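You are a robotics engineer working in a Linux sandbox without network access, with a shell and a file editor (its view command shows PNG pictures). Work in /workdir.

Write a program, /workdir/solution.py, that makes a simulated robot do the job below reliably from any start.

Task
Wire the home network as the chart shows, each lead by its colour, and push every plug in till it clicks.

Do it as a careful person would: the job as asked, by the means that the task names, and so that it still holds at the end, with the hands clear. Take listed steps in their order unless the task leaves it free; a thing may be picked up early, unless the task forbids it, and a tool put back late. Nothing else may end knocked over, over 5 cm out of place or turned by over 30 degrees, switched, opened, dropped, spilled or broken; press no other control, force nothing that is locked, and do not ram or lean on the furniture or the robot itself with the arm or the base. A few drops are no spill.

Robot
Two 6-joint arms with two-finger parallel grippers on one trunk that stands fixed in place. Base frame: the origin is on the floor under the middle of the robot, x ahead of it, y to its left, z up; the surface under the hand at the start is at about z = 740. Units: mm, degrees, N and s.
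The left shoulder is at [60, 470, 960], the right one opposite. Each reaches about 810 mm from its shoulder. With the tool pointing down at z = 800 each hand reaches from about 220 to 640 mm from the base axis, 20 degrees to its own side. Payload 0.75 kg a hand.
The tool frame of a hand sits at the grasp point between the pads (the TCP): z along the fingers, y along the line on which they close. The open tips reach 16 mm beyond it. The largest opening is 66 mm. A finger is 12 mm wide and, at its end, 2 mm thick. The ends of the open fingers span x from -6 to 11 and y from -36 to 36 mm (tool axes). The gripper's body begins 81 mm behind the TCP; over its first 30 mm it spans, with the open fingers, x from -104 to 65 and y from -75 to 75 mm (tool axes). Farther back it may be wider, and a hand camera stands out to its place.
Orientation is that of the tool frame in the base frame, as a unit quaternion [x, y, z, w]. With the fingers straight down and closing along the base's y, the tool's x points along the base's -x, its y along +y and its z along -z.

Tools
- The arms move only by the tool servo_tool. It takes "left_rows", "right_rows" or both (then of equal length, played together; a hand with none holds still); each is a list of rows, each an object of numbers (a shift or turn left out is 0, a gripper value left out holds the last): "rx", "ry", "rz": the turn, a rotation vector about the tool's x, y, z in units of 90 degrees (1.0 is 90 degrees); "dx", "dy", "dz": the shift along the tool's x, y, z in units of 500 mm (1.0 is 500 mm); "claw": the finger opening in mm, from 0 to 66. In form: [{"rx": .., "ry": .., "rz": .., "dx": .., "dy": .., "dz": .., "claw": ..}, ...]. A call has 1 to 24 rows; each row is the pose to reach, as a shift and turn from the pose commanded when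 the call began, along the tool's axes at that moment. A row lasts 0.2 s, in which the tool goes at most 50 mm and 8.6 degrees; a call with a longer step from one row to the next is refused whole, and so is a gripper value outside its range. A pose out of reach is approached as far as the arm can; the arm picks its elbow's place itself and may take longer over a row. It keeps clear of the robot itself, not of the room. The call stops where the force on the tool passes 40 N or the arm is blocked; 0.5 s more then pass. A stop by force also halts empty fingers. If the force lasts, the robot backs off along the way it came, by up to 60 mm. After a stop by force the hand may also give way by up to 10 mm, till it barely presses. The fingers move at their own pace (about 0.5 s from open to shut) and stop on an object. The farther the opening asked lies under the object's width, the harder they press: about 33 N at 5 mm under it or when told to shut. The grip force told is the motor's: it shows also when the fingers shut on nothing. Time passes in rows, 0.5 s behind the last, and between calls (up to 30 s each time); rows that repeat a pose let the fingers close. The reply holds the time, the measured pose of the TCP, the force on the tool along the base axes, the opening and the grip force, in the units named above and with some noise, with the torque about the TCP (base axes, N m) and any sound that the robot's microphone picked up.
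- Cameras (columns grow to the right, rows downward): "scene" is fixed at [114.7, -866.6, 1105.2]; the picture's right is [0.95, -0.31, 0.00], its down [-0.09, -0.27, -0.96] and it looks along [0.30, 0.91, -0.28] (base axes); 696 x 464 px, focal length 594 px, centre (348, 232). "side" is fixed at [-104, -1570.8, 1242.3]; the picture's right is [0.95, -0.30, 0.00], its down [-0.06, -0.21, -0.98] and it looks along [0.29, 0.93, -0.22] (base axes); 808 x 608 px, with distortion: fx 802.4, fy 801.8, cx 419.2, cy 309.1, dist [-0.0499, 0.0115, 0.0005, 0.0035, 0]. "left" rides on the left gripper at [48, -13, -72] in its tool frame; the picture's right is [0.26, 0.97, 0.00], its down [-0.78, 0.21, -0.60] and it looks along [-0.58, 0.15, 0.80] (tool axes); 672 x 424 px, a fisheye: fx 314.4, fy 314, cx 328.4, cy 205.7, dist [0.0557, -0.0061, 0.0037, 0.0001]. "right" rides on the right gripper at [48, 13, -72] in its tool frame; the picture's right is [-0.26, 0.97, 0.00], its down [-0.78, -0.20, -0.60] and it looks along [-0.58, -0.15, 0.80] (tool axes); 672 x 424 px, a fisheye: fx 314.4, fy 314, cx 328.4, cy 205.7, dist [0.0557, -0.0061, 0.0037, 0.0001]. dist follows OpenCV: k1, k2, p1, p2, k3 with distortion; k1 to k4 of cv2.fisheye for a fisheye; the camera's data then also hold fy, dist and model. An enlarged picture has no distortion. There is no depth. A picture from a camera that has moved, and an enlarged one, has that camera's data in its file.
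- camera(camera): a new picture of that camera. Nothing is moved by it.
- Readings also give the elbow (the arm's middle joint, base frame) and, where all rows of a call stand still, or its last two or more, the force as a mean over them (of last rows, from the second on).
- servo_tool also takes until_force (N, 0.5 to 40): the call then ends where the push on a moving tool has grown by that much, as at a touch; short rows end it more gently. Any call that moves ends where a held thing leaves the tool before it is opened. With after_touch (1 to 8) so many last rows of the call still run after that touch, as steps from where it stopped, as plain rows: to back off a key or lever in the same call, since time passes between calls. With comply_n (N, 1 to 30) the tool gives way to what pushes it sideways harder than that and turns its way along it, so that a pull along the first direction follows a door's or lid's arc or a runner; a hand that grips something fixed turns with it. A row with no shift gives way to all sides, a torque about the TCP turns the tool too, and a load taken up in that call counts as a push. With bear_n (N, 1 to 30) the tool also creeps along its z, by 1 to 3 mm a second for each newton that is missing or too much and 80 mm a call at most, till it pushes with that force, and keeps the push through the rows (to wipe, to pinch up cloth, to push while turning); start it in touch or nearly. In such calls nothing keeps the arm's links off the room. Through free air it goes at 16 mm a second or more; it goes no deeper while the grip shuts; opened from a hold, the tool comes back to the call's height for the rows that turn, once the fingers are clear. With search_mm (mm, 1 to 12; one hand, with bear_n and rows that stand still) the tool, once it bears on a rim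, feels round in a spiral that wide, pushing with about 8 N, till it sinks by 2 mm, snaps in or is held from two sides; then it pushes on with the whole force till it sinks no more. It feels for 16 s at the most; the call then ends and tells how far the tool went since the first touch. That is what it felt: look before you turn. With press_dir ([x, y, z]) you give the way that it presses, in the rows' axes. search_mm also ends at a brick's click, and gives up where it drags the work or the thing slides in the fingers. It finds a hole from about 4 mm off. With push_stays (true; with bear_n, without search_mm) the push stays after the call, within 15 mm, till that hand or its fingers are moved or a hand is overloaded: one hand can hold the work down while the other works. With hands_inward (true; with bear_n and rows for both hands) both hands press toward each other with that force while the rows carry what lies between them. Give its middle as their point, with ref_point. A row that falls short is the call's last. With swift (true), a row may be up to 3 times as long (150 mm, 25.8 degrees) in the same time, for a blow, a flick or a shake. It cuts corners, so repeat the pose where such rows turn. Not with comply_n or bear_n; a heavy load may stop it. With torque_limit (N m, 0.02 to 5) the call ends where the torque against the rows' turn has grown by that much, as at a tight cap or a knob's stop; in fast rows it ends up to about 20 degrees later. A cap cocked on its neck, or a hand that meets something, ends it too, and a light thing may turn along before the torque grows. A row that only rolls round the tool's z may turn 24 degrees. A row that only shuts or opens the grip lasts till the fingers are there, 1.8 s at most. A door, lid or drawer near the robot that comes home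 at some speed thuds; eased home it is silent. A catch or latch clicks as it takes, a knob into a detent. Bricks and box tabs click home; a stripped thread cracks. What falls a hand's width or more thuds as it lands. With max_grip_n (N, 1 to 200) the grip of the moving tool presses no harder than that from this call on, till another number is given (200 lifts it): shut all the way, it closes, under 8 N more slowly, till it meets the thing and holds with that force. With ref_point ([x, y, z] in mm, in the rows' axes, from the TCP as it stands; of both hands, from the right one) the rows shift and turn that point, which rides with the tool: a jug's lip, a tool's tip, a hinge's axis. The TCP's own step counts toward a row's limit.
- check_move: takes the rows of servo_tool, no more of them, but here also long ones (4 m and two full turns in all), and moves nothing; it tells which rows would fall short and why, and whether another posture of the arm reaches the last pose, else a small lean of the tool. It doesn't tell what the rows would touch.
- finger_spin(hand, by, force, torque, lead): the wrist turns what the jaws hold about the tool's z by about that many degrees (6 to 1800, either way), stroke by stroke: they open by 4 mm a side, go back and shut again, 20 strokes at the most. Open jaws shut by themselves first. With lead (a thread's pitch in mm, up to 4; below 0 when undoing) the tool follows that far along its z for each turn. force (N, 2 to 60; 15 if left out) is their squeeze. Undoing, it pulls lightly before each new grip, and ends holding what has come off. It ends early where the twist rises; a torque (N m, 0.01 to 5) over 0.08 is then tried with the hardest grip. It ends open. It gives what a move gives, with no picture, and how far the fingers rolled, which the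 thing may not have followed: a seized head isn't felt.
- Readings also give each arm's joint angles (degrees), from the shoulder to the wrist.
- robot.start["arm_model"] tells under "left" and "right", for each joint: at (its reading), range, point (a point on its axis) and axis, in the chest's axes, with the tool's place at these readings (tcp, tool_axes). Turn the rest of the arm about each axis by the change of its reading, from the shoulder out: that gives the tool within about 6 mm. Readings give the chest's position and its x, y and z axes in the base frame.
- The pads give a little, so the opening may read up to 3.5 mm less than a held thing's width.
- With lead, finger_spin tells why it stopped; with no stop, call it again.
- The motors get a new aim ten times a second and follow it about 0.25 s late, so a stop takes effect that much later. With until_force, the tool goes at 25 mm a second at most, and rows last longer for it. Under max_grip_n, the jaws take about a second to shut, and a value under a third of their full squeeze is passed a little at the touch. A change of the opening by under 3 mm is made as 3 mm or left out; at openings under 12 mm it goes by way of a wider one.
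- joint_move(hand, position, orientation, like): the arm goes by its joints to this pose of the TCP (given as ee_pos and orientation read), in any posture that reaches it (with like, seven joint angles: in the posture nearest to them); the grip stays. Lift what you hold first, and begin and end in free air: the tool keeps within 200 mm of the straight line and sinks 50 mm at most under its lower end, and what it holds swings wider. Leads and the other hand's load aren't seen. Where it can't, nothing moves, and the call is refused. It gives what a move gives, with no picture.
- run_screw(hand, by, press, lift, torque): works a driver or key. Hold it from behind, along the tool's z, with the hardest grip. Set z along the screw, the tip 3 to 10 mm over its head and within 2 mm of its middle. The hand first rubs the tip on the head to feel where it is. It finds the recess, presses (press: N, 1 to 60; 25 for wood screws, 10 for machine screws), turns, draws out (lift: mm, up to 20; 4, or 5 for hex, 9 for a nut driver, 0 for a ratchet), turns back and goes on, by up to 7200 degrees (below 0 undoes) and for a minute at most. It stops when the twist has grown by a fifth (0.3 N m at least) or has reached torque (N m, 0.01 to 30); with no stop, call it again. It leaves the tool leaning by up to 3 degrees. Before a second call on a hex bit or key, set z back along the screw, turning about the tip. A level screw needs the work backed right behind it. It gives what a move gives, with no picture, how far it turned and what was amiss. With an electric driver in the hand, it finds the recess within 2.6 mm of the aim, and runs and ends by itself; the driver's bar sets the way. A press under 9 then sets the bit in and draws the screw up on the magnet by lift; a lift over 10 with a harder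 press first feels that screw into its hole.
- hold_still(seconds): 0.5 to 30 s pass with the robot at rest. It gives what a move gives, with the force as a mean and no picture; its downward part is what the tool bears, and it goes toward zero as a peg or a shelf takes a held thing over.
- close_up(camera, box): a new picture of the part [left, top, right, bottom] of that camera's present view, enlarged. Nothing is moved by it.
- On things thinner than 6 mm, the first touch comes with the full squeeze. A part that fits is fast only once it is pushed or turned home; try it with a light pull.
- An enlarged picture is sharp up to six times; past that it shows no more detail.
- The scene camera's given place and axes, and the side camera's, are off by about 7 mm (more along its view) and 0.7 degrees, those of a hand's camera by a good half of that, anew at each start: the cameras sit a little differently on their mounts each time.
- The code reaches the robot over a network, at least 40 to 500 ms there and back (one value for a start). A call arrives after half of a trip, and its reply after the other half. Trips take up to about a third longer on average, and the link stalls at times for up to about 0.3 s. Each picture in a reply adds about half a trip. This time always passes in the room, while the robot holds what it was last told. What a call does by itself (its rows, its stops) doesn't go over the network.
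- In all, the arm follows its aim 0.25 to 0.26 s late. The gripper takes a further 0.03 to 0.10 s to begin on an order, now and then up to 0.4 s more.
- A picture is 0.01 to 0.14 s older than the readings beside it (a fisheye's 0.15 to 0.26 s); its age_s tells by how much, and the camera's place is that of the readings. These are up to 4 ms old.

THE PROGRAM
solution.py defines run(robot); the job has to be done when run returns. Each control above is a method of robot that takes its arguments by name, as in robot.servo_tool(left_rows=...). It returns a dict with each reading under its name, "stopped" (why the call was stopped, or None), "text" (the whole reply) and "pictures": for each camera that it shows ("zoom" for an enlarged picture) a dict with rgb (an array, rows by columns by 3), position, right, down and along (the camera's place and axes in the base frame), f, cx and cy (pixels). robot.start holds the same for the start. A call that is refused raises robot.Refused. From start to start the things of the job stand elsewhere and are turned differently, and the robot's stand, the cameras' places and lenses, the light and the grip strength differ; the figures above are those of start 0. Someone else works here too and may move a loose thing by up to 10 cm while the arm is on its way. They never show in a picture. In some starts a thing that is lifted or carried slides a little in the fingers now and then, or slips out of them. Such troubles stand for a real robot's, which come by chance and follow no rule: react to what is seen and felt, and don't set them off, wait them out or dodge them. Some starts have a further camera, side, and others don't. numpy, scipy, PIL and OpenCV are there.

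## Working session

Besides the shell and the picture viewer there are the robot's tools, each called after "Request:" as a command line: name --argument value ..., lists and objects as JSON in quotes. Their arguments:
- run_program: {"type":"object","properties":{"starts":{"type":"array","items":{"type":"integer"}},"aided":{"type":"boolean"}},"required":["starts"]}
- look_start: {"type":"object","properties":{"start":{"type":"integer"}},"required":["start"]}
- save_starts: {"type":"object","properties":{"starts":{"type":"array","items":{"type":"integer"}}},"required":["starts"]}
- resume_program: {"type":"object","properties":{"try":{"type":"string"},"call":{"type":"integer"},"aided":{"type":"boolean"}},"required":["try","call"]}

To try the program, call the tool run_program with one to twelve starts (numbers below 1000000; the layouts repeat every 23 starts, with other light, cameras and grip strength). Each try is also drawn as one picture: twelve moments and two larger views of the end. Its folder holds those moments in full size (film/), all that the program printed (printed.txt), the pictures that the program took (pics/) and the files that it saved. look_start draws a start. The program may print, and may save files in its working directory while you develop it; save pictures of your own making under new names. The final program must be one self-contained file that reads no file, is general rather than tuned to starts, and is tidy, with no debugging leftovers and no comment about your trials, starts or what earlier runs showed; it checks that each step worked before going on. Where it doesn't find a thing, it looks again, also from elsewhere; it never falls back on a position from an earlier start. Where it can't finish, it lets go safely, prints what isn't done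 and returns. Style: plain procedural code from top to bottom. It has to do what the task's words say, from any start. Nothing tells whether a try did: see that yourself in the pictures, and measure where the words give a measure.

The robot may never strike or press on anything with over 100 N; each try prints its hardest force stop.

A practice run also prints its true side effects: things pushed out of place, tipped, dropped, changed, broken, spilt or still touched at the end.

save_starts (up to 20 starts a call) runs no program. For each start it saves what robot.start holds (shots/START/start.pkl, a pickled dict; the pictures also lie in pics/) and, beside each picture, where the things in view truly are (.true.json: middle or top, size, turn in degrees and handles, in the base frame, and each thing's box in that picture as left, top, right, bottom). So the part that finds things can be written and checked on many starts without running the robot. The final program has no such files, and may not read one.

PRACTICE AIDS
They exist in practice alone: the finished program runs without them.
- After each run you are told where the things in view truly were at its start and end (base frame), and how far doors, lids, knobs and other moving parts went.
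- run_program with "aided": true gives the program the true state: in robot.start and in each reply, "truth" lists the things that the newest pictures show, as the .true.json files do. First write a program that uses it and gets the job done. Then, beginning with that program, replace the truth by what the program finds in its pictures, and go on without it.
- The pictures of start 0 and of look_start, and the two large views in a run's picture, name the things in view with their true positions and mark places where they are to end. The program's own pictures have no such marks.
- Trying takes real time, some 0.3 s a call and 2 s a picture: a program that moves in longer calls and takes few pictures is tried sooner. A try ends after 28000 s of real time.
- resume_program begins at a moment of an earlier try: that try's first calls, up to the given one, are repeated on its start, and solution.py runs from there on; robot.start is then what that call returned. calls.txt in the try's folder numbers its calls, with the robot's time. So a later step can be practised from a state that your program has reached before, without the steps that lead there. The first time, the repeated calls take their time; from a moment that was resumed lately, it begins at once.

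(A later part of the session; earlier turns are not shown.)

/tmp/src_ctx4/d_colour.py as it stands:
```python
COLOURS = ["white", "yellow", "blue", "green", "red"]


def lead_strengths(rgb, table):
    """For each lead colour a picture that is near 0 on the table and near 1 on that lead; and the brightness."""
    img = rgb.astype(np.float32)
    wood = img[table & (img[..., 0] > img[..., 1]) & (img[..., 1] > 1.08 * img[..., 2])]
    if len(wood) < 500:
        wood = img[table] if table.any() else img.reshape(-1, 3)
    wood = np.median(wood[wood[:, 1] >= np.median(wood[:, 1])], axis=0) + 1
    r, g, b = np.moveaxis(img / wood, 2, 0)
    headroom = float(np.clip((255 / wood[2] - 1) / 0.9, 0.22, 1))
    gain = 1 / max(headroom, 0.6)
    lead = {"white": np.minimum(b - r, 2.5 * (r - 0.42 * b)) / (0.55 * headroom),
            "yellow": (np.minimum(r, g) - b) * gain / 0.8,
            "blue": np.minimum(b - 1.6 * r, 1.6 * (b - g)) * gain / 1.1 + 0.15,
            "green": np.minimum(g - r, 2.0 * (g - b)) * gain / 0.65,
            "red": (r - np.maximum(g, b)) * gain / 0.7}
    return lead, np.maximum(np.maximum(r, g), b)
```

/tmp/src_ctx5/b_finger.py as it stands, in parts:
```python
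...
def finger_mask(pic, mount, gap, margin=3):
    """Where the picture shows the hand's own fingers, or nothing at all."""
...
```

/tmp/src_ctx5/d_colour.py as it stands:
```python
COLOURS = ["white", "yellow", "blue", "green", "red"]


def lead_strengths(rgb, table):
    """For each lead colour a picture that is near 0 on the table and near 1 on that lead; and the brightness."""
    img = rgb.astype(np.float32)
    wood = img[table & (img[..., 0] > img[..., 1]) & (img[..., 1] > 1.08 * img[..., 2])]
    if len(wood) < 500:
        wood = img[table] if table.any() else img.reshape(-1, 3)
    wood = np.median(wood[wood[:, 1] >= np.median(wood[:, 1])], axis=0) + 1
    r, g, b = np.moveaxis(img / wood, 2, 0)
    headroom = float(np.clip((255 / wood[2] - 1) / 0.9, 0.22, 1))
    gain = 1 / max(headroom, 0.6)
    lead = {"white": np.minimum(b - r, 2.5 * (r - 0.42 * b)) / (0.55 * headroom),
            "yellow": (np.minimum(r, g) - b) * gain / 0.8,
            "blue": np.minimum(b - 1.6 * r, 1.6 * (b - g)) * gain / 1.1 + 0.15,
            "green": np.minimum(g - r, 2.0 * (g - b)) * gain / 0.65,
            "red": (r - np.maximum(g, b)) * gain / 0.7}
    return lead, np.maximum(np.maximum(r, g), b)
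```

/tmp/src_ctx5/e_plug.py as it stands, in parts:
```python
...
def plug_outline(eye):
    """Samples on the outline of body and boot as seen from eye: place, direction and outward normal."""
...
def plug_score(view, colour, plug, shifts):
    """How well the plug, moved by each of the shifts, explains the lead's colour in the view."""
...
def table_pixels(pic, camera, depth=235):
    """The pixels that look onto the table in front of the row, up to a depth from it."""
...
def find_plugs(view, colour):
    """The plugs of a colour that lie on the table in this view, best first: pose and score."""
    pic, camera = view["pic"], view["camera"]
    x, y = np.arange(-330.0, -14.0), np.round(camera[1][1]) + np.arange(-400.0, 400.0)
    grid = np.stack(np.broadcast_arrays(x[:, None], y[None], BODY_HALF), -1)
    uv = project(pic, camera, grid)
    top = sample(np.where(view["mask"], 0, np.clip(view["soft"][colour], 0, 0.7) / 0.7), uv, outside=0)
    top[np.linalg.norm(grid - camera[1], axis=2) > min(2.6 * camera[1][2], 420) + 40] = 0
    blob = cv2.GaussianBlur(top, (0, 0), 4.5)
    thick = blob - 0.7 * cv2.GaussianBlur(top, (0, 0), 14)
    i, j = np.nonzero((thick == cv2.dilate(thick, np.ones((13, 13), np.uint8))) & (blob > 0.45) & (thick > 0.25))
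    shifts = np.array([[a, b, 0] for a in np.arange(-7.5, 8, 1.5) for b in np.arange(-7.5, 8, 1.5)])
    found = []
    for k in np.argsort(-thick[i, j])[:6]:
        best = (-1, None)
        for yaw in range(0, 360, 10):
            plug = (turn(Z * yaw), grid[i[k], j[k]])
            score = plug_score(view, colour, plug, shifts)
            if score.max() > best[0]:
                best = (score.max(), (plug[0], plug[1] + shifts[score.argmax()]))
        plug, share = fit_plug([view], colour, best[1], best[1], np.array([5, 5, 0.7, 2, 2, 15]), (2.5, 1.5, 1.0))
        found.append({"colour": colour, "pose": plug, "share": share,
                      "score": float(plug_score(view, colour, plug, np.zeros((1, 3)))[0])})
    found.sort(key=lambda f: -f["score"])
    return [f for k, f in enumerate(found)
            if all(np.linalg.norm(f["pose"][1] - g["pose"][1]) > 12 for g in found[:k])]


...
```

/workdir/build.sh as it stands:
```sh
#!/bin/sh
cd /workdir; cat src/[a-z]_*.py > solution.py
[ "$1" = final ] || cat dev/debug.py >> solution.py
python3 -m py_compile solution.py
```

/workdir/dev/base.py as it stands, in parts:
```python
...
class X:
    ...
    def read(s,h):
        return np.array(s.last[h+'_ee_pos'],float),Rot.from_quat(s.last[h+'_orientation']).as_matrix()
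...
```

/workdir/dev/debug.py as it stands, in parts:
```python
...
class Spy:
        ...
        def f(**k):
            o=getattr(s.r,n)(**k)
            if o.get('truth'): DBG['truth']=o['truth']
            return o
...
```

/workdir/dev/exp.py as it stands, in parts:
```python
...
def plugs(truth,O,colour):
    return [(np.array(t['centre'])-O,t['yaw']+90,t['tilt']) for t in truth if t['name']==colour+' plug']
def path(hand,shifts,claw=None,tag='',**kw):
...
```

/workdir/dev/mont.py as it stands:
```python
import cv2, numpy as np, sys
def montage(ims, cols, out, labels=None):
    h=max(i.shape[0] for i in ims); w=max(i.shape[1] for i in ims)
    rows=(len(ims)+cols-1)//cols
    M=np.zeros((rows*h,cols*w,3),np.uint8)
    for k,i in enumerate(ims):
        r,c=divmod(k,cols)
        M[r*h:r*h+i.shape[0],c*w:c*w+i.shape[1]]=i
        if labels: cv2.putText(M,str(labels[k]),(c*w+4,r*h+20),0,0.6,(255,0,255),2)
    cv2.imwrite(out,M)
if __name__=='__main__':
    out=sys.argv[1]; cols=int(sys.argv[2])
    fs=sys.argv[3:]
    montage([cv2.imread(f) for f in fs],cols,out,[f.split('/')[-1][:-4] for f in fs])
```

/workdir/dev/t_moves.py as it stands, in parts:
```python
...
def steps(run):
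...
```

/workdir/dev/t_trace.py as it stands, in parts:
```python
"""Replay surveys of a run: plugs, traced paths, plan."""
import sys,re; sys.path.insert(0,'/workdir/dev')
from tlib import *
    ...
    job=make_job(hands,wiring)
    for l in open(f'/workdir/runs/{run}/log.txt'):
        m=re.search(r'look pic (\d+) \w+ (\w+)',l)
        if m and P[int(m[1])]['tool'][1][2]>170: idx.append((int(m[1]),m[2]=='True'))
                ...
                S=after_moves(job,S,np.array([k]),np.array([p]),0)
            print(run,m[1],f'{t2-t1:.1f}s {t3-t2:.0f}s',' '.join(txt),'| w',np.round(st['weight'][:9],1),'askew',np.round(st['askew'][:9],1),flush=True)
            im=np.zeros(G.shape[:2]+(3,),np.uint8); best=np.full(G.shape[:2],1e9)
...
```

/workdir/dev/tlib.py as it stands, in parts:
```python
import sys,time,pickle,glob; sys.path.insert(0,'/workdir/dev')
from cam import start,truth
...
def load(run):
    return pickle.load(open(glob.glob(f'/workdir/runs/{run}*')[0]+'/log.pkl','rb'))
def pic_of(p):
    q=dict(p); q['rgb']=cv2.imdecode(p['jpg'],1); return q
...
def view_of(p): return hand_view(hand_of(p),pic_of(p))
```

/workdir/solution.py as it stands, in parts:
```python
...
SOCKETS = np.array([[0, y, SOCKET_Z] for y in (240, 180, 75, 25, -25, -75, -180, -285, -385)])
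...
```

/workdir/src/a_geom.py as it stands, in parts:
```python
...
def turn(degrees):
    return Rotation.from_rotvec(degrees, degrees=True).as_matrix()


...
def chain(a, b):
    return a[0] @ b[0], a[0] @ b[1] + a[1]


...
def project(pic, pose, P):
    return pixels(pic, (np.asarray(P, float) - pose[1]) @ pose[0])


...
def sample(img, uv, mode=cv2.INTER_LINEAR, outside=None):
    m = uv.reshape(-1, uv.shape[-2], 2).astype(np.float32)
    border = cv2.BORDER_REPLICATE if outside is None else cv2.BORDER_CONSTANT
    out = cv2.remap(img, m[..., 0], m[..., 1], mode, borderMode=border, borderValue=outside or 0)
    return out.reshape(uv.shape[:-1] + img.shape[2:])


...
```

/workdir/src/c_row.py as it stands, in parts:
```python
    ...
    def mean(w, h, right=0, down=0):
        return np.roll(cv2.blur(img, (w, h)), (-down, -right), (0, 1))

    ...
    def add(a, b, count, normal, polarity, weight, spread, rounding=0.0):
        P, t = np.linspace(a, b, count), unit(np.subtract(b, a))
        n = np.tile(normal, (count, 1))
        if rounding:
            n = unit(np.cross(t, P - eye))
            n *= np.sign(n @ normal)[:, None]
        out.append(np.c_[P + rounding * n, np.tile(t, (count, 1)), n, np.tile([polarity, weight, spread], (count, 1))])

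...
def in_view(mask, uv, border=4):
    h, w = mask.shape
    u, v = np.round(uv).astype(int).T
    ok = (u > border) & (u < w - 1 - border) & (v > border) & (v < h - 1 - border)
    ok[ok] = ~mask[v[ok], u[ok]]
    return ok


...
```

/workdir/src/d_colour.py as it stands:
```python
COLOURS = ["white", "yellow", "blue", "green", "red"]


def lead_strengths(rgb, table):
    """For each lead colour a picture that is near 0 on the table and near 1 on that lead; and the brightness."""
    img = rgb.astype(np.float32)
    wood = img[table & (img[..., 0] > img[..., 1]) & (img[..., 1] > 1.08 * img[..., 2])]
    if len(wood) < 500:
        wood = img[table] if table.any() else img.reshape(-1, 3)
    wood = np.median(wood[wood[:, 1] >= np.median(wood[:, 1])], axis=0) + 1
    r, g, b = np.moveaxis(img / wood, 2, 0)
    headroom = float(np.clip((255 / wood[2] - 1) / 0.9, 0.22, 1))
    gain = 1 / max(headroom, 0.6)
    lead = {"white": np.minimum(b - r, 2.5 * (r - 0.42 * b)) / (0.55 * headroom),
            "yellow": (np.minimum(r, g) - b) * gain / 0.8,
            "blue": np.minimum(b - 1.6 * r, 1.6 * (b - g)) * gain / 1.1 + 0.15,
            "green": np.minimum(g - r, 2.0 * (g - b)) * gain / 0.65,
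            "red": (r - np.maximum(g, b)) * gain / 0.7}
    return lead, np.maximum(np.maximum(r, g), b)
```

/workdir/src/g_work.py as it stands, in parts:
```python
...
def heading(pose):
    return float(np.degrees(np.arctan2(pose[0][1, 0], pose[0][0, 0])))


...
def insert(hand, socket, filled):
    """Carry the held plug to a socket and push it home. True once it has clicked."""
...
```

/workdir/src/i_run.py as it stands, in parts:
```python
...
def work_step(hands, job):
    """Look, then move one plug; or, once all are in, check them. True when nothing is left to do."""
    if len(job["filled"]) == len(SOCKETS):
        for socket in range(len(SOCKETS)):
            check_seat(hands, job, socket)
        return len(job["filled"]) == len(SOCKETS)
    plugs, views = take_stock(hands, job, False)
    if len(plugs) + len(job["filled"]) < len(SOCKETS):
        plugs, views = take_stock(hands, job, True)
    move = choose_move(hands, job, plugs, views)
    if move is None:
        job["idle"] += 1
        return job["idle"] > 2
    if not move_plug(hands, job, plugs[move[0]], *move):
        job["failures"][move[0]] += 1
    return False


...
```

View /workdir/viz/a.png

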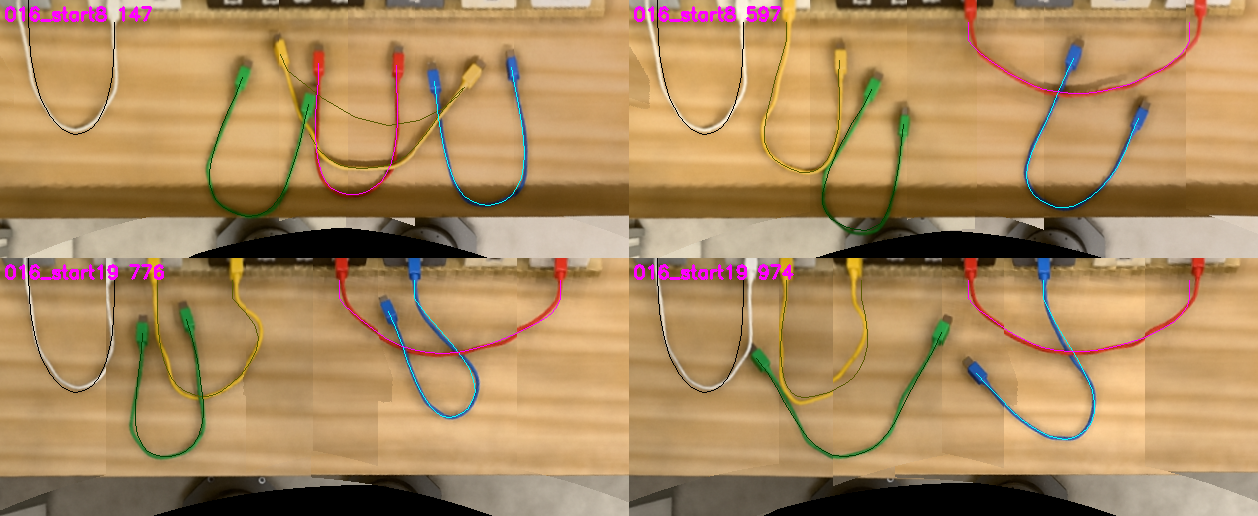

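```bash
cd /workdir && sed -i "s/^            print(run,m\[1\]/            if os.environ.get('V'): print(job['ends'],np.round(job['paths'][1]))\n            print(run,m[1]/; s/^import sys,re;/import sys,re,os;/" dev/t_trace.py && V=1 python3 dev/t_trace.py 016_start8:147 | cut -c1-200; grep -B12 "^\[147\] plan" runs/016_start8/log.txt | grep " plug" | cut -c1-140
```

```text
[[ -12.    240.      0.  ]
 [ -56.34    7.67   24.34]
 [-168.34  -33.05   31.83]
 [ -94.18 -208.27    7.39]
 [ -88.95   60.94  -19.56]
 [ -69.3   -45.72   -0.73]
 [ -75.1  -316.59    8.67]
 [-126.88  -32.16  -15.13]
 [ -71.55 -155.4    -0.68]
 [  19.    360.      0.  ]] [ -56.  +8.j  -78.  -2.j -117. -50.j -145. -97.j -155.-143.j -149.-185.j -132.-219.j -113.-241.j -102.-250.j -103.-247.j -117.-234.j -139.-217.j -163.-199.j -183.-183.j -19
 -212.-141.j -214.-124.j -216.-107.j -215. -89.j -211. -74.j -202. -60.j -189. -46.j -168. -33.j]
016_start8 147 1.3s 6s rB! gA(-135,0)[3.5] yB(-85,140) yA! yB! bB(-110,-40) rA(-85,-240) bA! rA! gA(-135,-100) bB! gB! gA! | w [1.  1.6 1.6 0.4 0.4 0.4 0.4 2.1 1.7] askew [ 0.   0.   0.  20.   0.1  0.
[147]   plug yB yellow@[-56.3   7.7   7.5] h24 0.63 0.59 TRUE [-54.   7.   7.] h15.0 t90
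[147]   plug yA yellow@[-168.3  -33.     7.5] h32 0.51 0.6 TRUE [-54.   7.   7.] h15.0 t90
[147]   plug bB blue@[ -94.2 -208.3    7.7] h7 1.2 0.97 TRUE [ -94. -208.    7.] h8.0 t90
[147]   plug bA blue@[ -75.1 -316.6    7.6] h9 1.18 0.98 TRUE [ -77. -316.    7.] h9.0 t90
[147]   plug gB green@[-88.9  60.9   7.5] h-20 1.14 0.98 TRUE [-89.  60.   7.] h-21.0 t90
[147]   plug gA green@[-126.9  -32.2    7.7] h-15 1.04 0.89 TRUE [-127.  -32.    8.] h-14.0 t88
[147]   plug rB red@[-69.3 -45.7   7.6] h-1 1.09 1.0 TRUE [-70. -46.   7.] h-1.0 t90
[147]   plug rA red@[ -71.5 -155.4    7.5] h-1 1.14 1.0 TRUE [ -73. -156.    7.] h-2.0 t90
```

```bash
cd /workdir && cat > dev/v_col.py <<'EOF'
import sys,re; sys.path.insert(0,'/workdir/dev')
from tlib import *
run,call,colour=sys.argv[1:4]; P=load(run)['pics']; idx=[]; ims=[]; lab=[]
for l in open(f'/workdir/runs/{run}/log.txt'):
    m=re.search(r'look pic (\d+) \w+ (\w+)',l)
    if m and P[int(m[1])]['tool'][1][2]>170: idx.append(int(m[1]))
    if l.startswith(f'[{call}] plan'): break
for i in [idx[-6:][int(k)] for k in sys.argv[4].split(',')]:
    v=view_of(P[i]); F=find_plugs(v,colour); print(i,[(f['pose'][1][:2].round(),round(heading(f['pose'])),round(f['score'],2),round(f['share'],2)) for f in F])
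    ims+=[np.ascontiguousarray(v['pic']['rgb'][:330,:,::-1]),np.repeat((np.clip(v['soft'][colour][:330],0,1)*255).astype(np.uint8)[...,None],3,2)]; lab+=[str(i),'']
montage(ims,2,'/workdir/viz/a.png',lab)
EOF
python3 dev/v_col.py 016_start8 147 yellow 0,1,2
```

```text
37 [(array([-167., -193.]), -24, 0.27, 0.34)]
38 [(array([ -83., -259.]), -37, 0.44, 0.56), (array([-168.,  -30.]), 40, 0.34, 0.29), (array([-172., -189.]), -27, 0.28, 0.34), (array([-119., -224.]), -24, 0.24, 0.35), (array([-213., -152.]), 135, 0.16, 0.19)]
39 [(array([-168.,  -33.]), 32, 0.51, 0.6), (array([ -84., -260.]), -36, 0.46, 0.69), (array([-188.,  -45.]), -163, 0.43, 0.25), (array([-164., -205.]), -48, 0.42, 0.39), (array([-197.,  -56.]), -137, 0.32, 0.57)]
```

View /workdir/viz/a.png

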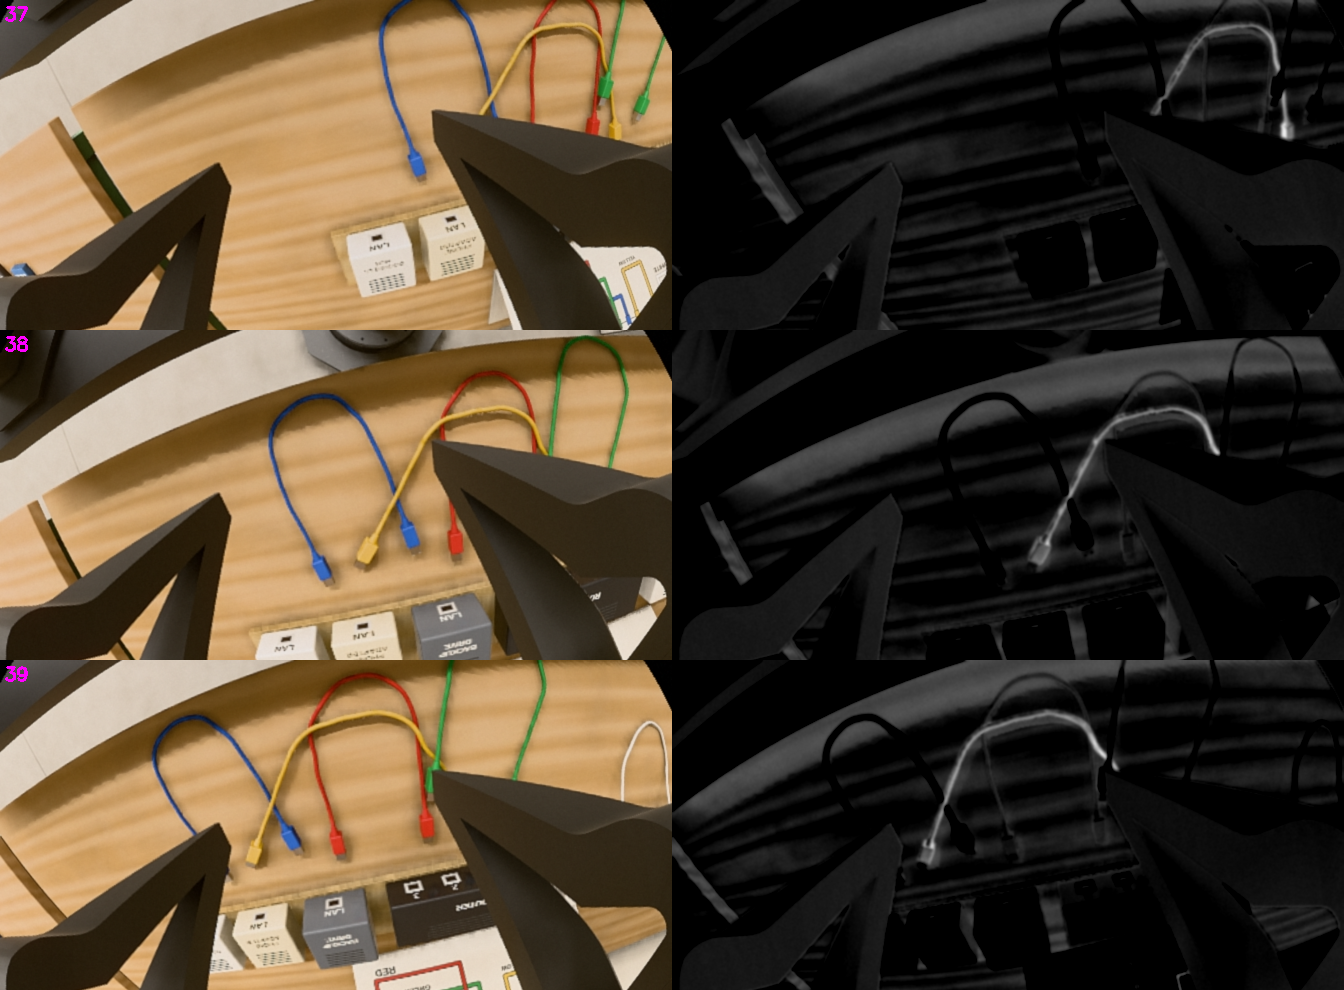

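```bash
cd /workdir && cat > dev/c_stat.py <<'EOF'
import sys,re; sys.path.insert(0,'/workdir/dev')
from tlib import *
seen=set(); out={}
for run in sorted(glob.glob('/workdir/runs/01[456]*'))[::-1]:
    s=run.split('start')[1]
    if s in seen: continue
    seen.add(s); L=pickle.load(open(run+'/log.pkl','rb')); tops=[]; rings=[]; woods=[]; W=[]
    for p in L['pics'][:160]:
        if p.get('model')!='fisheye' or 'prior' not in p or not p['truth'] or np.allclose(p['prior'][1],p['tool'][1]): continue
        pic=pic_of(p); cam=chain(p['tool'],p['mount']); mask=finger_mask(pic,p['mount'],p['gap']); table=table_pixels(pic,cam)&~mask
        img=pic['rgb'].astype(np.float32); wood=img[table&(img[...,0]>img[...,1])&(img[...,1]>1.08*img[...,2])]
        if len(wood)<500: continue
        wood=np.median(wood[wood[:,1]>=np.median(wood[:,1])],axis=0)+1; n=img/wood
        for t in p['truth']:
            if t['name']!='yellow plug' or p['held'] is not None: continue
            c=np.array(t['centre'])-L['O']
            if c[2]>10 or np.linalg.norm(c-cam[1])>380: continue
            pose=(turn(Z*((t['yaw']+270)%360-180)),c); P,T,N=plug_outline(pose[0].T@(cam[1]-c))
            top=project(pic,cam,np.array([[x,y,7.5] for x in(-6,0,5) for y in(-2,0,2)])@pose[0].T+c); ring=project(pic,cam,(P+4*N)@pose[0].T+c)
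            if not(in_view(mask,top).all() and in_view(mask,ring).all()): continue
            tops.append(np.median(sample(n,top[None])[0],0)); rings.append(sample(n,ring[None])[0]); W.append(wood)
        woods.append(n[table][::997])
    if tops:
        out[s]=(np.array(tops),np.vstack(rings),np.vstack(woods)); T,R,_=out[s]; f=lambda a:np.minimum(a[...,0],a[...,1])-a[...,2]
        o=np.argsort(f(T)); R=R[(R[:,0]>R[:,1]*0.9)&(R[:,1]>0.6*R[:,0])]; q=np.argsort(f(R))
        print(s,len(T),'wood',np.median(W,0).round(),'top weak',T[o[:max(1,len(o)//6)]].mean(0),'med',np.median(T,0),'ring hi',R[q[int(.8*len(q)):int(.95*len(q))]].mean(0),flush=True)
pickle.dump(out,open('/tmp/cstat.pkl','wb'))
EOF
python3 dev/c_stat.py
```

```text
9 6 wood [213. 166. 109.] top weak [1.   0.99 0.62] med [1.11 1.08 0.57] ring hi [0.58 0.54 0.41]
8 23 wood [214. 170. 114.] top weak [1.06 1.07 0.78] med [1.07 1.07 0.66] ring hi [0.54 0.47 0.26]
20 9 wood [190. 156. 104.] top weak [1.13 1.1  0.26] med [1.24 1.21 0.25] ring hi [0.59 0.54 0.38]
19 14 wood [207. 167. 116.] top weak [1.12 1.1  0.41] med [1.14 1.11 0.35] ring hi [0.58 0.53 0.38]
11 16 wood [186. 148. 106.] top weak [1.05 1.02 0.11] med [1.15 1.11 0.13] ring hi [0.55 0.49 0.3 ]
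1 15 wood [189. 156. 114.] top weak [1.24 1.21 0.38] med [1.18 1.14 0.22] ring hi [0.52 0.47 0.31]
7 3 wood [221. 187. 136.] top weak [1.07 1.06 0.33] med [1.03 0.99 0.11] ring hi [0.52 0.48 0.32]
3 4 wood [218. 178. 128.] top weak [1.   0.98 0.51] med [1.03 1.   0.32] ring hi [0.58 0.54 0.39]
14 4 wood [207. 163. 112.] top weak [1.15 1.12 0.36] med [1.18 1.15 0.27] ring hi [0.6  0.56 0.42]
12 2 wood [172. 148. 109.] top weak [0.98 0.94 0.06] med [1.12 1.09 0.14] ring hi [0.59 0.55 0.41]
10 4 wood [224. 182. 126.] top weak [1.   0.99 0.52] med [1.05 1.04 0.54] ring hi [0.59 0.54 0.41]
0 4 wood [212. 174. 128.] top weak [1.12 1.1  0.29] med [1.16 1.14 0.29] ring hi [0.68 0.65 0.54]
2 10 wood [176. 146. 107.] top weak [1.13 1.11 0.56] med [1.12 1.11 0.42] ring hi [0.55 0.51 0.37]
```

```bash
cd /workdir && cat > dev/t_det.py <<'EOF'
"""Detection quality in survey views: python3 t_det.py colour nsteps runs.. ; env P patches."""
import sys,re,os; sys.path.insert(0,'/workdir/dev')
from tlib import *
import tlib
if os.environ.get('P'):
    src=''.join(open(f).read() for f in sorted(glob.glob('/workdir/src/[de]_*.py')))
    for pair in os.environ['P'].split('@@'):
        a,b=pair.split('=>'); assert a in src,a; src=src.replace(a,b)
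    exec(src,tlib.__dict__)
colour,n=sys.argv[1],int(sys.argv[2]); TP=[]; FP=[]; ER=[]
for run in sys.argv[3:]:
    L=load(run); P=L['pics']; idx=[]; steps=[]; last=None
    for l in open(glob.glob(f'/workdir/runs/{run}*')[0]+'/log.txt'):
        m=re.search(r'look pic (\d+) \w+ (\w+)',l)
        if m and P[int(m[1])]['tool'][1][2]>170: idx.append((int(m[1]),m[2]=='True'))
        if '] stock False' in l:
            T=[np.array(t['centre'])-L['O'] for i,_ in idx[-6:] for t in P[i]['truth'] or [] if t['name']==colour+' plug']
            T=[c for k,c in enumerate(T) if c[0]<-35 and all(np.linalg.norm(c-d)>8 for d in T[:k])]
            key=sorted(tuple((c[:2]/15).round()) for c in T)
            if T and key!=last: steps.append((idx[-6:],T))
            last=key
    txt=[]
    for I,T in steps[:n]:
        F=[(f,ok) for i,ok in I for f in tlib.find_plugs(view_of(P[i]),colour)]
        d=lambda f,c:np.linalg.norm((f['pose'][1]-c)[:2])
        for c in T:
            b=max([f for f,ok in F if d(f,c)<(10 if ok else 25)],key=lambda f:f['score']+f['share'],default=None)
            TP.append((b['score'],b['share']) if b else (0,0)); txt.append('%.2f/%.2f'%TP[-1])
            if b: ER.append(d(b,c))
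        b=max([f for f,ok in F if all(d(f,c)>25 for c in T)],key=lambda f:f['score']+f['share'],default=None)
        FP.append((b['score'],b['share']) if b else (0,0)); txt.append('(%.2f/%.2f)'%FP[-1])
    if os.environ.get('V'): print(run,' '.join(txt),flush=True)
TP,FP=np.array(TP),np.array(FP)
print('n',len(TP),'true sum pct0,5,20,50',np.percentile(TP.sum(1),[0,5,20,50]),'score',np.percentile(TP[:,0],[0,5,20,50]),'false sum 50,90,100',np.percentile(FP.sum(1),[50,90,100]),'score',np.percentile(FP[:,0],[50,90,100]),'err',np.percentile(ER,[50,90]))
EOF
R="016_start8 016_start9 016_start19 016_start11 016_start20 015_start10 015_start3 015_start7 014_start2"
(V=1 python3 dev/t_det.py yellow 3 $R > /tmp/y0.txt &
V=1 P='(np.minimum(r, g) - b) * gain / 0.8=>np.maximum(np.minimum(r, g) - b - 2.2 * np.maximum(r - g, 0), -0.05) * gain / 0.62' python3 dev/t_det.py yellow 3 $R > /tmp/y1.txt; wait); cat /tmp/y0.txt /tmp/y1.txt
```

```text
016_start8 0.67/0.53 0.54/0.71 (0.53/0.49) 0.63/0.59 0.46/0.69 (0.51/0.60) 0.75/0.75 0.49/0.68 (0.52/0.50)
016_start9 0.91/0.85 0.73/0.89 (0.60/0.39) 0.90/0.69 (0.77/0.94)
016_start19 0.89/0.67 0.91/0.62 (0.50/0.57) 0.97/0.73 (0.67/0.51) 0.96/0.83 (0.62/0.58)
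016_start11 0.98/0.89 0.86/0.86 (0.60/0.37) 0.80/0.84 (0.44/0.68)
016_start20 0.96/0.85 0.97/0.87 (0.62/0.56) 0.93/0.85 (0.61/0.47)
015_start10 
015_start3 
015_start7 
014_start2 0.91/0.65 0.87/0.73 (0.64/0.41) 0.96/0.64 (0.57/0.52) 0.00/0.00 0.98/0.74 (0.57/0.52)
n 24 true sum pct0,5,20,50 [0.   1.15 1.24 1.6 ] score [0.   0.46 0.65 0.9 ] false sum 50,90,100 [1.09 1.19 1.72] score [0.6  0.66 0.77] err [1.9  3.88]
016_start8 0.80/0.74 0.73/0.65 (0.63/0.56) 0.89/0.80 0.65/0.80 (0.59/0.49) 0.90/0.80 0.62/0.64 (0.52/0.44)
016_start9 1.05/0.91 1.01/0.87 (0.57/0.52) 1.05/0.87 (0.84/0.98)
016_start19 1.02/0.87 1.06/0.83 (0.58/0.58) 1.09/0.87 (0.72/0.58) 1.09/0.87 (0.64/0.62)
016_start11 1.09/0.98 1.00/0.88 (0.61/0.39) 0.87/0.94 (0.50/0.73)
016_start20 0.99/0.93 1.05/0.89 (0.57/0.73) 1.03/0.87 (0.58/0.49)
015_start10 
015_start3 
015_start7 
014_start2 1.02/0.88 1.11/0.92 (0.54/0.46) 1.06/0.88 (0.67/0.51) 0.00/0.00 1.10/0.94 (0.56/0.45)
n 24 true sum pct0,5,20,50 [0.   1.28 1.63 1.89] score [0.   0.62 0.84 1.02] false sum 50,90,100 [1.16 1.3  1.82] score [0.58 0.7  0.84] err [1.27 2.47]
```

```bash
cd /workdir && python3 - <<'EOF'
def sub(path, old, new):
    s=open(path).read()
    assert s.count(old)==1, (path, s.count(old), old[:60])
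    open(path,'w').write(s.replace(old,new))
sub('src/d_colour.py','(np.minimum(r, g) - b) * gain / 0.8','np.maximum(np.minimum(r, g) - b - 2.2 * np.maximum(r - g, 0), -0.05) * gain / 0.62')
sub('src/e_plug.py','''        found.append({"colour": colour, "pose": plug, "share": share,
                      "score": float(plug_score(view, colour, plug, np.zeros((1, 3)))[0])})
''','''        runs_on = sample(view["presence"][colour], project(pic, camera, arc @ plug[0].T + plug[1])[None]).max()
        score = plug_score(view, colour, plug, np.zeros((1, 3)))[0] - 0.5 * max(runs_on - 0.4, 0)
        found.append({"colour": colour, "pose": plug, "share": share, "score": float(score)})
''')
sub('src/e_plug.py','''    found = []
    for k in np.argsort(-thick''','''    arc = np.array([turn(Z * yaw) @ X * 27 for yaw in range(-70, 71, 4)])
    found = []
    for k in np.argsort(-thick''')
EOF
R="016_start8 016_start9 016_start19 016_start11 016_start20 016_start1 014_start2"
(V=1 python3 dev/t_det.py yellow 3 $R > /tmp/y0.txt; python3 dev/t_det.py white 2 $R >> /tmp/y0.txt ) &
(for c in blue green red; do python3 dev/t_det.py $c 3 $R; done > /tmp/y1.txt); wait; cat /tmp/y0.txt /tmp/y1.txt
```

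```text
016_start8 0.80/0.74 0.73/0.65 (0.33/0.56) 0.89/0.80 0.65/0.80 (0.54/0.49) 0.90/0.80 0.62/0.64 (0.53/0.42)
016_start9 1.05/0.91 1.01/0.87 (0.27/0.52) 1.05/0.87 (0.84/0.98)
016_start19 1.02/0.87 1.06/0.83 (0.56/0.44) 1.09/0.87 (0.42/0.58) 1.09/0.87 (0.68/0.57)
016_start11 1.09/0.98 1.00/0.88 (0.54/0.36) 0.87/0.94 (0.50/0.73)
016_start20 0.99/0.93 1.05/0.89 (0.63/0.55) 1.03/0.87 (0.55/0.47)
016_start1 1.09/0.98 1.00/0.88 (0.54/0.36) 0.87/0.94 (0.50/0.73)
014_start2 1.02/0.88 1.11/0.92 (0.43/0.39) 1.06/0.88 (0.49/0.49) 0.00/0.00 1.10/0.94 (0.57/0.35)
n 27 true sum pct0,5,20,50 [0.   1.3  1.69 1.89] score [0.   0.63 0.87 1.02] false sum 50,90,100 [1.   1.23 1.82] score [0.54 0.65 0.84] err [1.16 2.39]
n 8 true sum pct0,5,20,50 [1.65 1.65 1.67 1.85] score [0.91 0.91 0.93 1.07] false sum 50,90,100 [1.13 1.28 1.32] score [0.44 0.58 0.73] err [1.69 4.39]
n 44 true sum pct0,5,20,50 [0.   1.81 2.05 2.14] score [0.   0.84 1.11 1.16] false sum 50,90,100 [0.57 0.95 2.  ] score [0.19 0.33 1.  ] err [ 1.48 12.38]
n 42 true sum pct0,5,20,50 [1.93 2.08 2.09 2.12] score [0.94 1.08 1.09 1.13] false sum 50,90,100 [0.75 0.83 1.58] score [0.41 0.51 0.89] err [0.8  1.49]
n 36 true sum pct0,5,20,50 [1.68 1.77 2.06 2.11] score [0.82 0.86 1.09 1.12] false sum 50,90,100 [0.91 1.01 1.49] score [0.41 0.55 0.65] err [1.08 2.68]
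```

```bash
cd /workdir && python3 - <<'EOF'
def sub(path, old, new):
    s=open(path).read()
    assert s.count(old)==1, (path, s.count(old), old[:60])
    open(path,'w').write(s.replace(old,new))
sub('src/i_run.py','''    if len(plugs) + len(job["filled"]) < len(SOCKETS):
''','''    if sum(plug["score"] + plug["share"] > 1.3 for plug in plugs.values()) + len(job["filled"]) < len(SOCKETS):
''')
sub('dev/tlib.py',"glob.glob(f'/workdir/runs/{run}*')[0]","sorted(glob.glob(f'/workdir/runs/{run}*'))[0]")
EOF
./build.sh && python3 -m pyflakes solution.py 2>/dev/null | head
```

```text
(no output)
```

Request:
run_program --starts '[8,9,7,4,5,13]' --aided true

```text
start 8: the program ran to its end; ended at 3762 s after 2028 calls; force stops 0; side effects: none; picture: runs/017_start8/film.png
truly, at the start (base frame, mm): yellow lead middle [348.0, 52.0, 744.0]; yellow plug middle [468.0, 91.0, 747.0], turned -99.0 degrees; yellow plug middle [451.0, -18.0, 747.0], turned -97.0 degrees; blue lead middle [328.0, -195.0, 743.0]; blue plug middle [431.0, -123.0, 747.0], turned -81.0 degrees; blue plug middle [448.0, -231.0, 747.0], turned -81.0 degrees; green lead middle [292.0, 157.0, 745.0]; green plug middle [413.0, 182.0, 747.0], turned -104.0 degrees; green plug middle [388.0, 74.0, 748.0], turned -106.0 degrees; red lead middle [342.0, -13.0, 743.0]; red plug middle [455.0, 39.0, 747.0], turned -92.0 degrees; red plug middle [452.0, -71.0, 747.0], turned -92.0 degrees; white lead middle [411.0, 388.0, 748.0]; white plug middle [466.0, 311.0, 747.0], turned -88.0 degrees
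truly, at the end (base frame, mm): yellow lead middle [402.0, 211.0, 756.0]; yellow plug middle [513.0, 265.0, 773.0], turned -90.0 degrees; yellow plug middle [513.0, 160.0, 773.0], turned -90.0 degrees; blue lead middle [409.0, 8.0, 756.0]; blue plug middle [513.0, 109.0, 773.0], turned -89.0 degrees; blue plug middle [513.0, -95.0, 773.0], turned -91.0 degrees; green lead middle [372.0, -127.0, 751.0]; green plug middle [415.0, 25.0, 748.0], turned -42.0 degrees; green plug middle [513.0, -200.0, 773.0], turned -91.0 degrees; red lead middle [437.0, -137.0, 758.0]; red plug middle [513.0, 9.0, 773.0], turned -88.0 degrees; red plug middle [513.0, -299.0, 773.0], turned -92.0 degrees; white lead middle [430.0, 388.0, 754.0]; white plug middle [512.0, 325.0, 772.0], turned -90.0 degrees
Not done: no plug is in router 2

start 9: the program ran to its end; ended at 2100 s after 1276 calls; force stops 14, the hardest at 48 N; side effects: none; picture: runs/017_start9/film.png
truly, at the start (base frame, mm): yellow lead middle [340.0, 96.0, 744.0]; yellow plug middle [458.0, 144.0, 747.0], turned -94.0 degrees; yellow plug middle [447.0, 34.0, 747.0], turned -94.0 degrees; blue lead middle [256.0, -149.0, 744.0]; blue plug middle [383.0, -147.0, 747.0], turned -114.0 degrees; blue plug middle [334.0, -244.0, 747.0], turned -113.0 degrees; green lead middle [311.0, 64.0, 743.0]; green plug middle [433.0, 91.0, 747.0], turned -103.0 degrees; green plug middle [408.0, -16.0, 747.0], turned -103.0 degrees; red lead middle [317.0, -128.0, 743.0]; red plug middle [437.0, -88.0, 747.0], turned -95.0 degrees; red plug middle [421.0, -196.0, 747.0], turned -99.0 degrees; white lead middle [399.0, 360.0, 748.0]; white plug middle [436.0, 295.0, 747.0], turned -82.0 degrees
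truly, at the end (base frame, mm): yellow lead middle [400.0, 166.0, 755.0]; yellow plug middle [513.0, 215.0, 773.0], turned -91.0 degrees; yellow plug middle [510.0, 111.0, 772.0], turned -93.0 degrees; blue lead middle [393.0, -96.0, 750.0]; blue plug middle [498.0, -29.0, 747.0], turned -84.0 degrees; blue plug middle [512.0, -145.0, 773.0], turned -90.0 degrees; green lead middle [314.0, 19.0, 744.0]; green plug middle [434.0, 89.0, 747.0], turned -86.0 degrees; green plug middle [414.0, -63.0, 748.0], turned -96.0 degrees; red lead middle [435.0, -194.0, 756.0]; red plug middle [511.0, -40.0, 772.0], turned -91.0 degrees; red plug middle [513.0, -349.0, 773.0], turned -92.0 degrees; white lead middle [404.0, 350.0, 748.0]; white plug middle [448.0, 278.0, 747.0], turned -87.0 degrees
Not done: no plug is in modem LINE
Not done: no plug is in router WAN
Not done: no plug is in router 1
Not done: no plug is in router 2
Not done: no plug is in phone adapter

start 7: the program ran to its end; ended at 3885 s after 1898 calls; force stops 3, the hardest at 48 N; side effects: none; picture: runs/017_start7/film.png
truly, at the start (base frame, mm): yellow lead middle [310.0, -24.0, 743.0]; yellow plug middle [412.0, 48.0, 747.0], turned -81.0 degrees; yellow plug middle [431.0, -61.0, 747.0], turned -83.0 degrees; blue lead middle [275.0, -180.0, 743.0]; blue plug middle [395.0, -143.0, 747.0], turned -98.0 degrees; blue plug middle [378.0, -252.0, 747.0], turned -99.0 degrees; green lead middle [276.0, 143.0, 743.0]; green plug middle [389.0, 196.0, 747.0], turned -91.0 degrees; green plug middle [387.0, 86.0, 747.0], turned -91.0 degrees; red lead middle [245.0, 9.0, 745.0]; red plug middle [369.0, -11.0, 748.0], turned -125.0 degrees; red plug middle [302.0,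 -103.0, 748.0], turned -126.0 degrees; white lead middle [355.0, 342.0, 748.0]; white plug middle [399.0, 268.0, 747.0], turned -84.0 degrees
truly, at the end (base frame, mm): yellow lead middle [382.0, 105.0, 766.0]; yellow plug middle [463.0, 214.0, 773.0], turned -89.0 degrees; yellow plug middle [463.0, 109.0, 773.0], turned -88.0 degrees; blue lead middle [361.0, -40.0, 752.0]; blue plug middle [463.0, 60.0, 773.0], turned -90.0 degrees; blue plug middle [463.0, -145.0, 773.0], turned -91.0 degrees; green lead middle [368.0, -31.0, 761.0]; green plug middle [463.0, 10.0, 773.0], turned -91.0 degrees; green plug middle [403.0, -203.0, 752.0], turned -155.0 degrees; red lead middle [383.0, -197.0, 761.0]; red plug middle [460.0, -41.0, 773.0], turned -87.0 degrees; red plug middle [463.0, -350.0, 773.0], turned -92.0 degrees; white lead middle [379.0, 338.0, 757.0]; white plug middle [460.0, 275.0, 774.0], turned -90.0 degrees
Not done: no plug is in router 3
Not done: no plug is in phone adapter

start 4: the program ran to its end; ended at 2489 s after 1447 calls; force stops 3, the hardest at 40 N; side effects: none; picture: runs/017_start4/film.png
truly, at the start (base frame, mm): yellow lead middle [313.0, -70.0, 743.0]; yellow plug middle [415.0, 4.0, 747.0], turned -80.0 degrees; yellow plug middle [434.0, -105.0, 747.0], turned -80.0 degrees; blue lead middle [294.0, -411.0, 743.0]; blue plug middle [396.0, -339.0, 747.0], turned -81.0 degrees; blue plug middle [414.0, -448.0, 747.0], turned -81.0 degrees; green lead middle [349.0, 82.0, 743.0]; green plug middle [452.0, 153.0, 747.0], turned -81.0 degrees; green plug middle [468.0, 44.0, 747.0], turned -81.0 degrees; red lead middle [317.0, -205.0, 743.0]; red plug middle [438.0, -173.0, 747.0], turned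 -101.0 degrees; red plug middle [416.0, -281.0, 747.0], turned -101.0 degrees; white lead middle [398.0, 325.0, 748.0]; white plug middle [432.0, 267.0, 747.0], turned -85.0 degrees
truly, at the end (base frame, mm): yellow lead middle [402.0, 111.0, 756.0]; yellow plug middle [514.0, 165.0, 773.0], turned -90.0 degrees; yellow plug middle [513.0, 60.0, 773.0], turned -90.0 degrees; blue lead middle [409.0, -94.0, 755.0]; blue plug middle [513.0, 9.0, 773.0], turned -88.0 degrees; blue plug middle [513.0, -195.0, 773.0], turned -92.0 degrees; green lead middle [419.0, -170.0, 759.0]; green plug middle [513.0, -40.0, 773.0], turned -89.0 degrees; green plug middle [513.0, -300.0, 773.0], turned -91.0 degrees; red lead middle [436.0, -247.0, 757.0]; red plug middle [512.0, -91.0, 773.0], turned -87.0 degrees; red plug middle [513.0, -400.0, 773.0], turned -90.0 degrees; white lead middle [430.0, 282.0, 756.0]; white plug middle [511.0, 225.0, 774.0], turned -89.0 degrees

start 5: the program ran to its end; ended at 3227 s after 2104 calls; force stops 0; side effects: none; picture: runs/017_start5/film.png
truly, at the start (base frame, mm): yellow lead middle [344.0, -58.0, 743.0]; yellow plug middle [451.0, 9.0, 747.0], turned -84.0 degrees; yellow plug middle [462.0, -101.0, 747.0], turned -84.0 degrees; blue lead middle [301.0, -370.0, 743.0]; blue plug middle [401.0, -295.0, 747.0], turned -79.0 degrees; blue plug middle [422.0, -403.0, 747.0], turned -79.0 degrees; green lead middle [323.0, 179.0, 743.0]; green plug middle [448.0, 191.0, 747.0], turned -111.0 degrees; green plug middle [409.0, 88.0, 747.0], turned -111.0 degrees; red lead middle [359.0, -227.0, 743.0]; red plug middle [466.0, -162.0, 747.0], turned -85.0 degrees; red plug middle [476.0, -271.0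, 747.0], turned -85.0 degrees; white lead middle [414.0, 304.0, 748.0]; white plug middle [477.0, 241.0, 747.0], turned -88.0 degrees
truly, at the end (base frame, mm): yellow lead middle [407.0, 87.0, 759.0]; yellow plug middle [513.0, 164.0, 773.0], turned -88.0 degrees; yellow plug middle [513.0, 59.0, 772.0], turned -88.0 degrees; blue lead middle [410.0, -91.0, 755.0]; blue plug middle [513.0, 10.0, 773.0], turned -89.0 degrees; blue plug middle [513.0, -195.0, 773.0], turned -91.0 degrees; green lead middle [376.0, 85.0, 752.0]; green plug middle [498.0, 100.0, 749.0], turned -109.0 degrees; green plug middle [424.0, -54.0, 750.0], turned -127.0 degrees; red lead middle [437.0, -246.0, 758.0]; red plug middle [513.0, -91.0, 773.0], turned -89.0 degrees; red plug middle [513.0, -400.0, 773.0], turned -90.0 degrees; white lead middle [444.0, 245.0, 758.0]; white plug middle [511.0, 224.0, 773.0], turned -88.0 degrees
Not done: no plug is in router 2
Not done: no plug is in phone adapter

start 13: the program ran to its end; ended at 1628 s after 960 calls; force stops 0; side effects: none; picture: runs/017_start13/film.png
truly, at the start (base frame, mm): yellow lead middle [335.0, -27.0, 743.0]; yellow plug middle [435.0, 48.0, 747.0], turned -79.0 degrees; yellow plug middle [456.0, -60.0, 747.0], turned -79.0 degrees; blue lead middle [259.0, -350.0, 742.0]; blue plug middle [358.0, -273.0, 747.0], turned -78.0 degrees; blue plug middle [381.0, -381.0, 747.0], turned -78.0 degrees; green lead middle [319.0, 180.0, 743.0]; green plug middle [443.0, 199.0, 747.0], turned -108.0 degrees; green plug middle [409.0, 94.0, 747.0], turned -108.0 degrees; red lead middle [338.0, -166.0, 743.0]; red plug middle [444.0, -98.0, 747.0], turned -83.0 degrees; red plug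 middle [457.0, -207.0, 747.0], turned -83.0 degrees; white lead middle [414.0, 365.0, 748.0]; white plug middle [478.0, 310.0, 747.0], turned -96.0 degrees
truly, at the end (base frame, mm): yellow lead middle [402.0, 161.0, 755.0]; yellow plug middle [513.0, 215.0, 773.0], turned -90.0 degrees; yellow plug middle [513.0, 110.0, 773.0], turned -89.0 degrees; blue lead middle [410.0, -42.0, 756.0]; blue plug middle [513.0, 60.0, 773.0], turned -89.0 degrees; blue plug middle [513.0, -145.0, 773.0], turned -91.0 degrees; green lead middle [419.0, -119.0, 759.0]; green plug middle [513.0, 10.0, 773.0], turned -90.0 degrees; green plug middle [513.0, -250.0, 773.0], turned -91.0 degrees; red lead middle [436.0, -196.0, 758.0]; red plug middle [513.0, -41.0, 773.0], turned -88.0 degrees; red plug middle [513.0, -350.0, 773.0], turned -91.0 degrees; white lead middle [430.0, 333.0, 756.0]; white plug middle [511.0, 275.0, 774.0], turned -89.0 degrees
```

```bash
cd /workdir; python3 dev/sum.py 017
```

```text
017_start13: yA(-110,-60) rB! gB(-110,200) rA! bB(-60,-200) wB! yB! bA(-60,-260) yA! bB(-110,0) bA! bB! rim gA(-110,-80)[3.9] GRIP@663 gB(-110,120)[2.4] gA(-110,-80)[4.6] gB! UNFIT@786 INS@786 gA! gB! rim | calls 960 cpu 338
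017_start4: gB(-85,120) yA(-110,-40) rB! rim rim rim rim INS@190 wB! bB(-60,-180) bA(-60,-240) yB(-110,200) yA(-60,140) bB! rim rim rim rim INS@525 bA! yB! rim STOP@647 INS@647 STOP@648 PUT@648 rB! rim rim rim rim INS@747 yB(-60,300) bB! rim rB! rim rA! gA(-110,-100) gB! rim rim rim rim INS@1104 yA! rim gA![1.7] UNFIT@1220 INS@1220 gA! gB! rim yB! STOP@1407 | calls 1447 cpu 454
017_start5: yB(-135,40) STOP@42 PUT@42 gA(-110,60) wB! yA(-110,-40) rB! bB(-85,-120) bA! yB! yA! bB![3.2] rim rim rA! gA(-110,-80)[4.9] STOP@644 PUT@644 STOP@646 PUT@646 gA(-110,-80)<T6.5>[3.6] CORD@682 gA(-110,-40)<T7.7> gB(-135,200) gB(-135,200) gB(-135,200) gB(-135,200) gB(-135,200) gA(-110,-40) gB(-135,200) gA(-135,-40) CLOSE[] gB(-135,200) gB(-135,200) gB(-135,200) gB(-85,40)<T2.9> STOP@1271 PUT@1271 gB(-135,200) EMPTY@1346 wB! gB(-135,200) STOP@1431 PUT@1431 STOP@1436 gA(-110,-40) gB(-135,180) STOP@1517 PUT@1517 gA(-110,-60) gB(-135,200) gA(-110,-80)[1.2] gA(-110,-80) gA(-110,-80) gA(-110,-80) gA(-110,-80) gA(-110,-80) gB(-135,200) gB(-135,200) gB(-135,200) gB(-135,200) gA(-110,-80) gB(-60,0)<T2.9> | calls 2104 cpu 754
017_start7: rA(-60,-300)[1.3] yA(-60,-120) bB(-110,-160) yA(-60,-80) rB(-60,-180) yA(-60,-60) rA! yB(-60,140) yA! bB(-85,-20) rB! STOP@475 rim STOP@476 INS@476 STOP@477 PUT@477 STOP@478 CLOSE[] yB(-85,120) CLOSE[rB] wB! CLOSE[] rB(-60,-140) HOVER@703 CLOSE[rB] gA(-60,-80)[3.2] CORD@766 CLOSE[] bA![1.6] UNFIT@847 INS@847 CLOSE[] bB! CLOSE[] bA! CLOSE[] rB! HOVER@1102 CLOSE[] rB! HOVER@1172 CLOSE[] gA(-110,-80)<T7.7>[1.3] CLOSE[rB] gB!<T2.9> rim CLOSE[] yB! CLOSE[] rB! HOVER@1502 CLOSE[] rB(-60,-120) HOVER@1559 CLOSE[] rB! HOVER@1620 CLOSE[] gA(-60,-240) CLOSE[] gA! GRIP@1763 CLOSE[] rB! HOVER@1825 CLOSE[] gA! GRIP@1894 | calls 1898 cpu 1183
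017_start8: yA(-60,-240) rB! rim wB! yA(-110,-120)<T8.2> gB(-85,200) yA(-85,-260) rA(-110,-140) CLOSE[] bB(-110,-80) CLOSE[] rA(-60,-240) rA(-85,-260) gA(-110,40) yA(-110,-120) bA! rA! yB(-85,100) yA(-110,-40)<T7.7>[4.7] STOP@749 PUT@749 yB(-85,140) CLOSE[] bB![1.7] CLOSE[] yA!<T7.7> UNFIT@962 INS@962 yA! gB(-110,120) gA(-110,-100) gB! UNFIT@1139 INS@1139 yB! gA! gB(-110,-60) gB(-110,-60) gB(-110,-60) gB(-110,-60) gB(-110,-60) gB(-110,-60) gB(-110,-60) gB(-110,-60) gB(-110,-60) gB(-110,-60) gB(-110,-60) gB(-110,-60) gB(-110,-60) gB(-110,-60) gB(-110,-60) gB(-110,-60) gB(-110,-60) gB(-110,-60) gB(-110,-60) gB(-110,-60) | calls 2028 cpu 916
017_start9: bB(-85,-80) wB! rim STOP@108 INS@108 bA! rim rB! rA! yB! yA(-85,120) gA(-110,-100) bB(-110,0)[3.8] STOP@439 GRIP@439 yA! rim rim STOP@517 INS@517 STOP@518 PUT@518 CLOSE[] bB(-110,0)[3.3] STOP@589 GRIP@589 CLOSE[yA] wB! rim STOP@696 INS@696 CLOSE[yA] bB(-110,0)[3.8] STOP@774 GRIP@774 AGAIN5@841 STOP@852 STOP@853 CLOSE[yA] bB(-110,0) STOP@870 GRIP@870 CLOSE[] yA(-85,120) HOVER@944 CLOSE[] yA(-85,120) HOVER@1017 CLOSE[yA] bB(-110,0)[3.4] STOP@1095 GRIP@1095 AGAIN5@1162 STOP@1173 CLOSE[] bB(-110,0) STOP@1191 GRIP@1191 CLOSE[yA] bB(-110,0) STOP@1271 GRIP@1271 | calls 1276 cpu 652
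```

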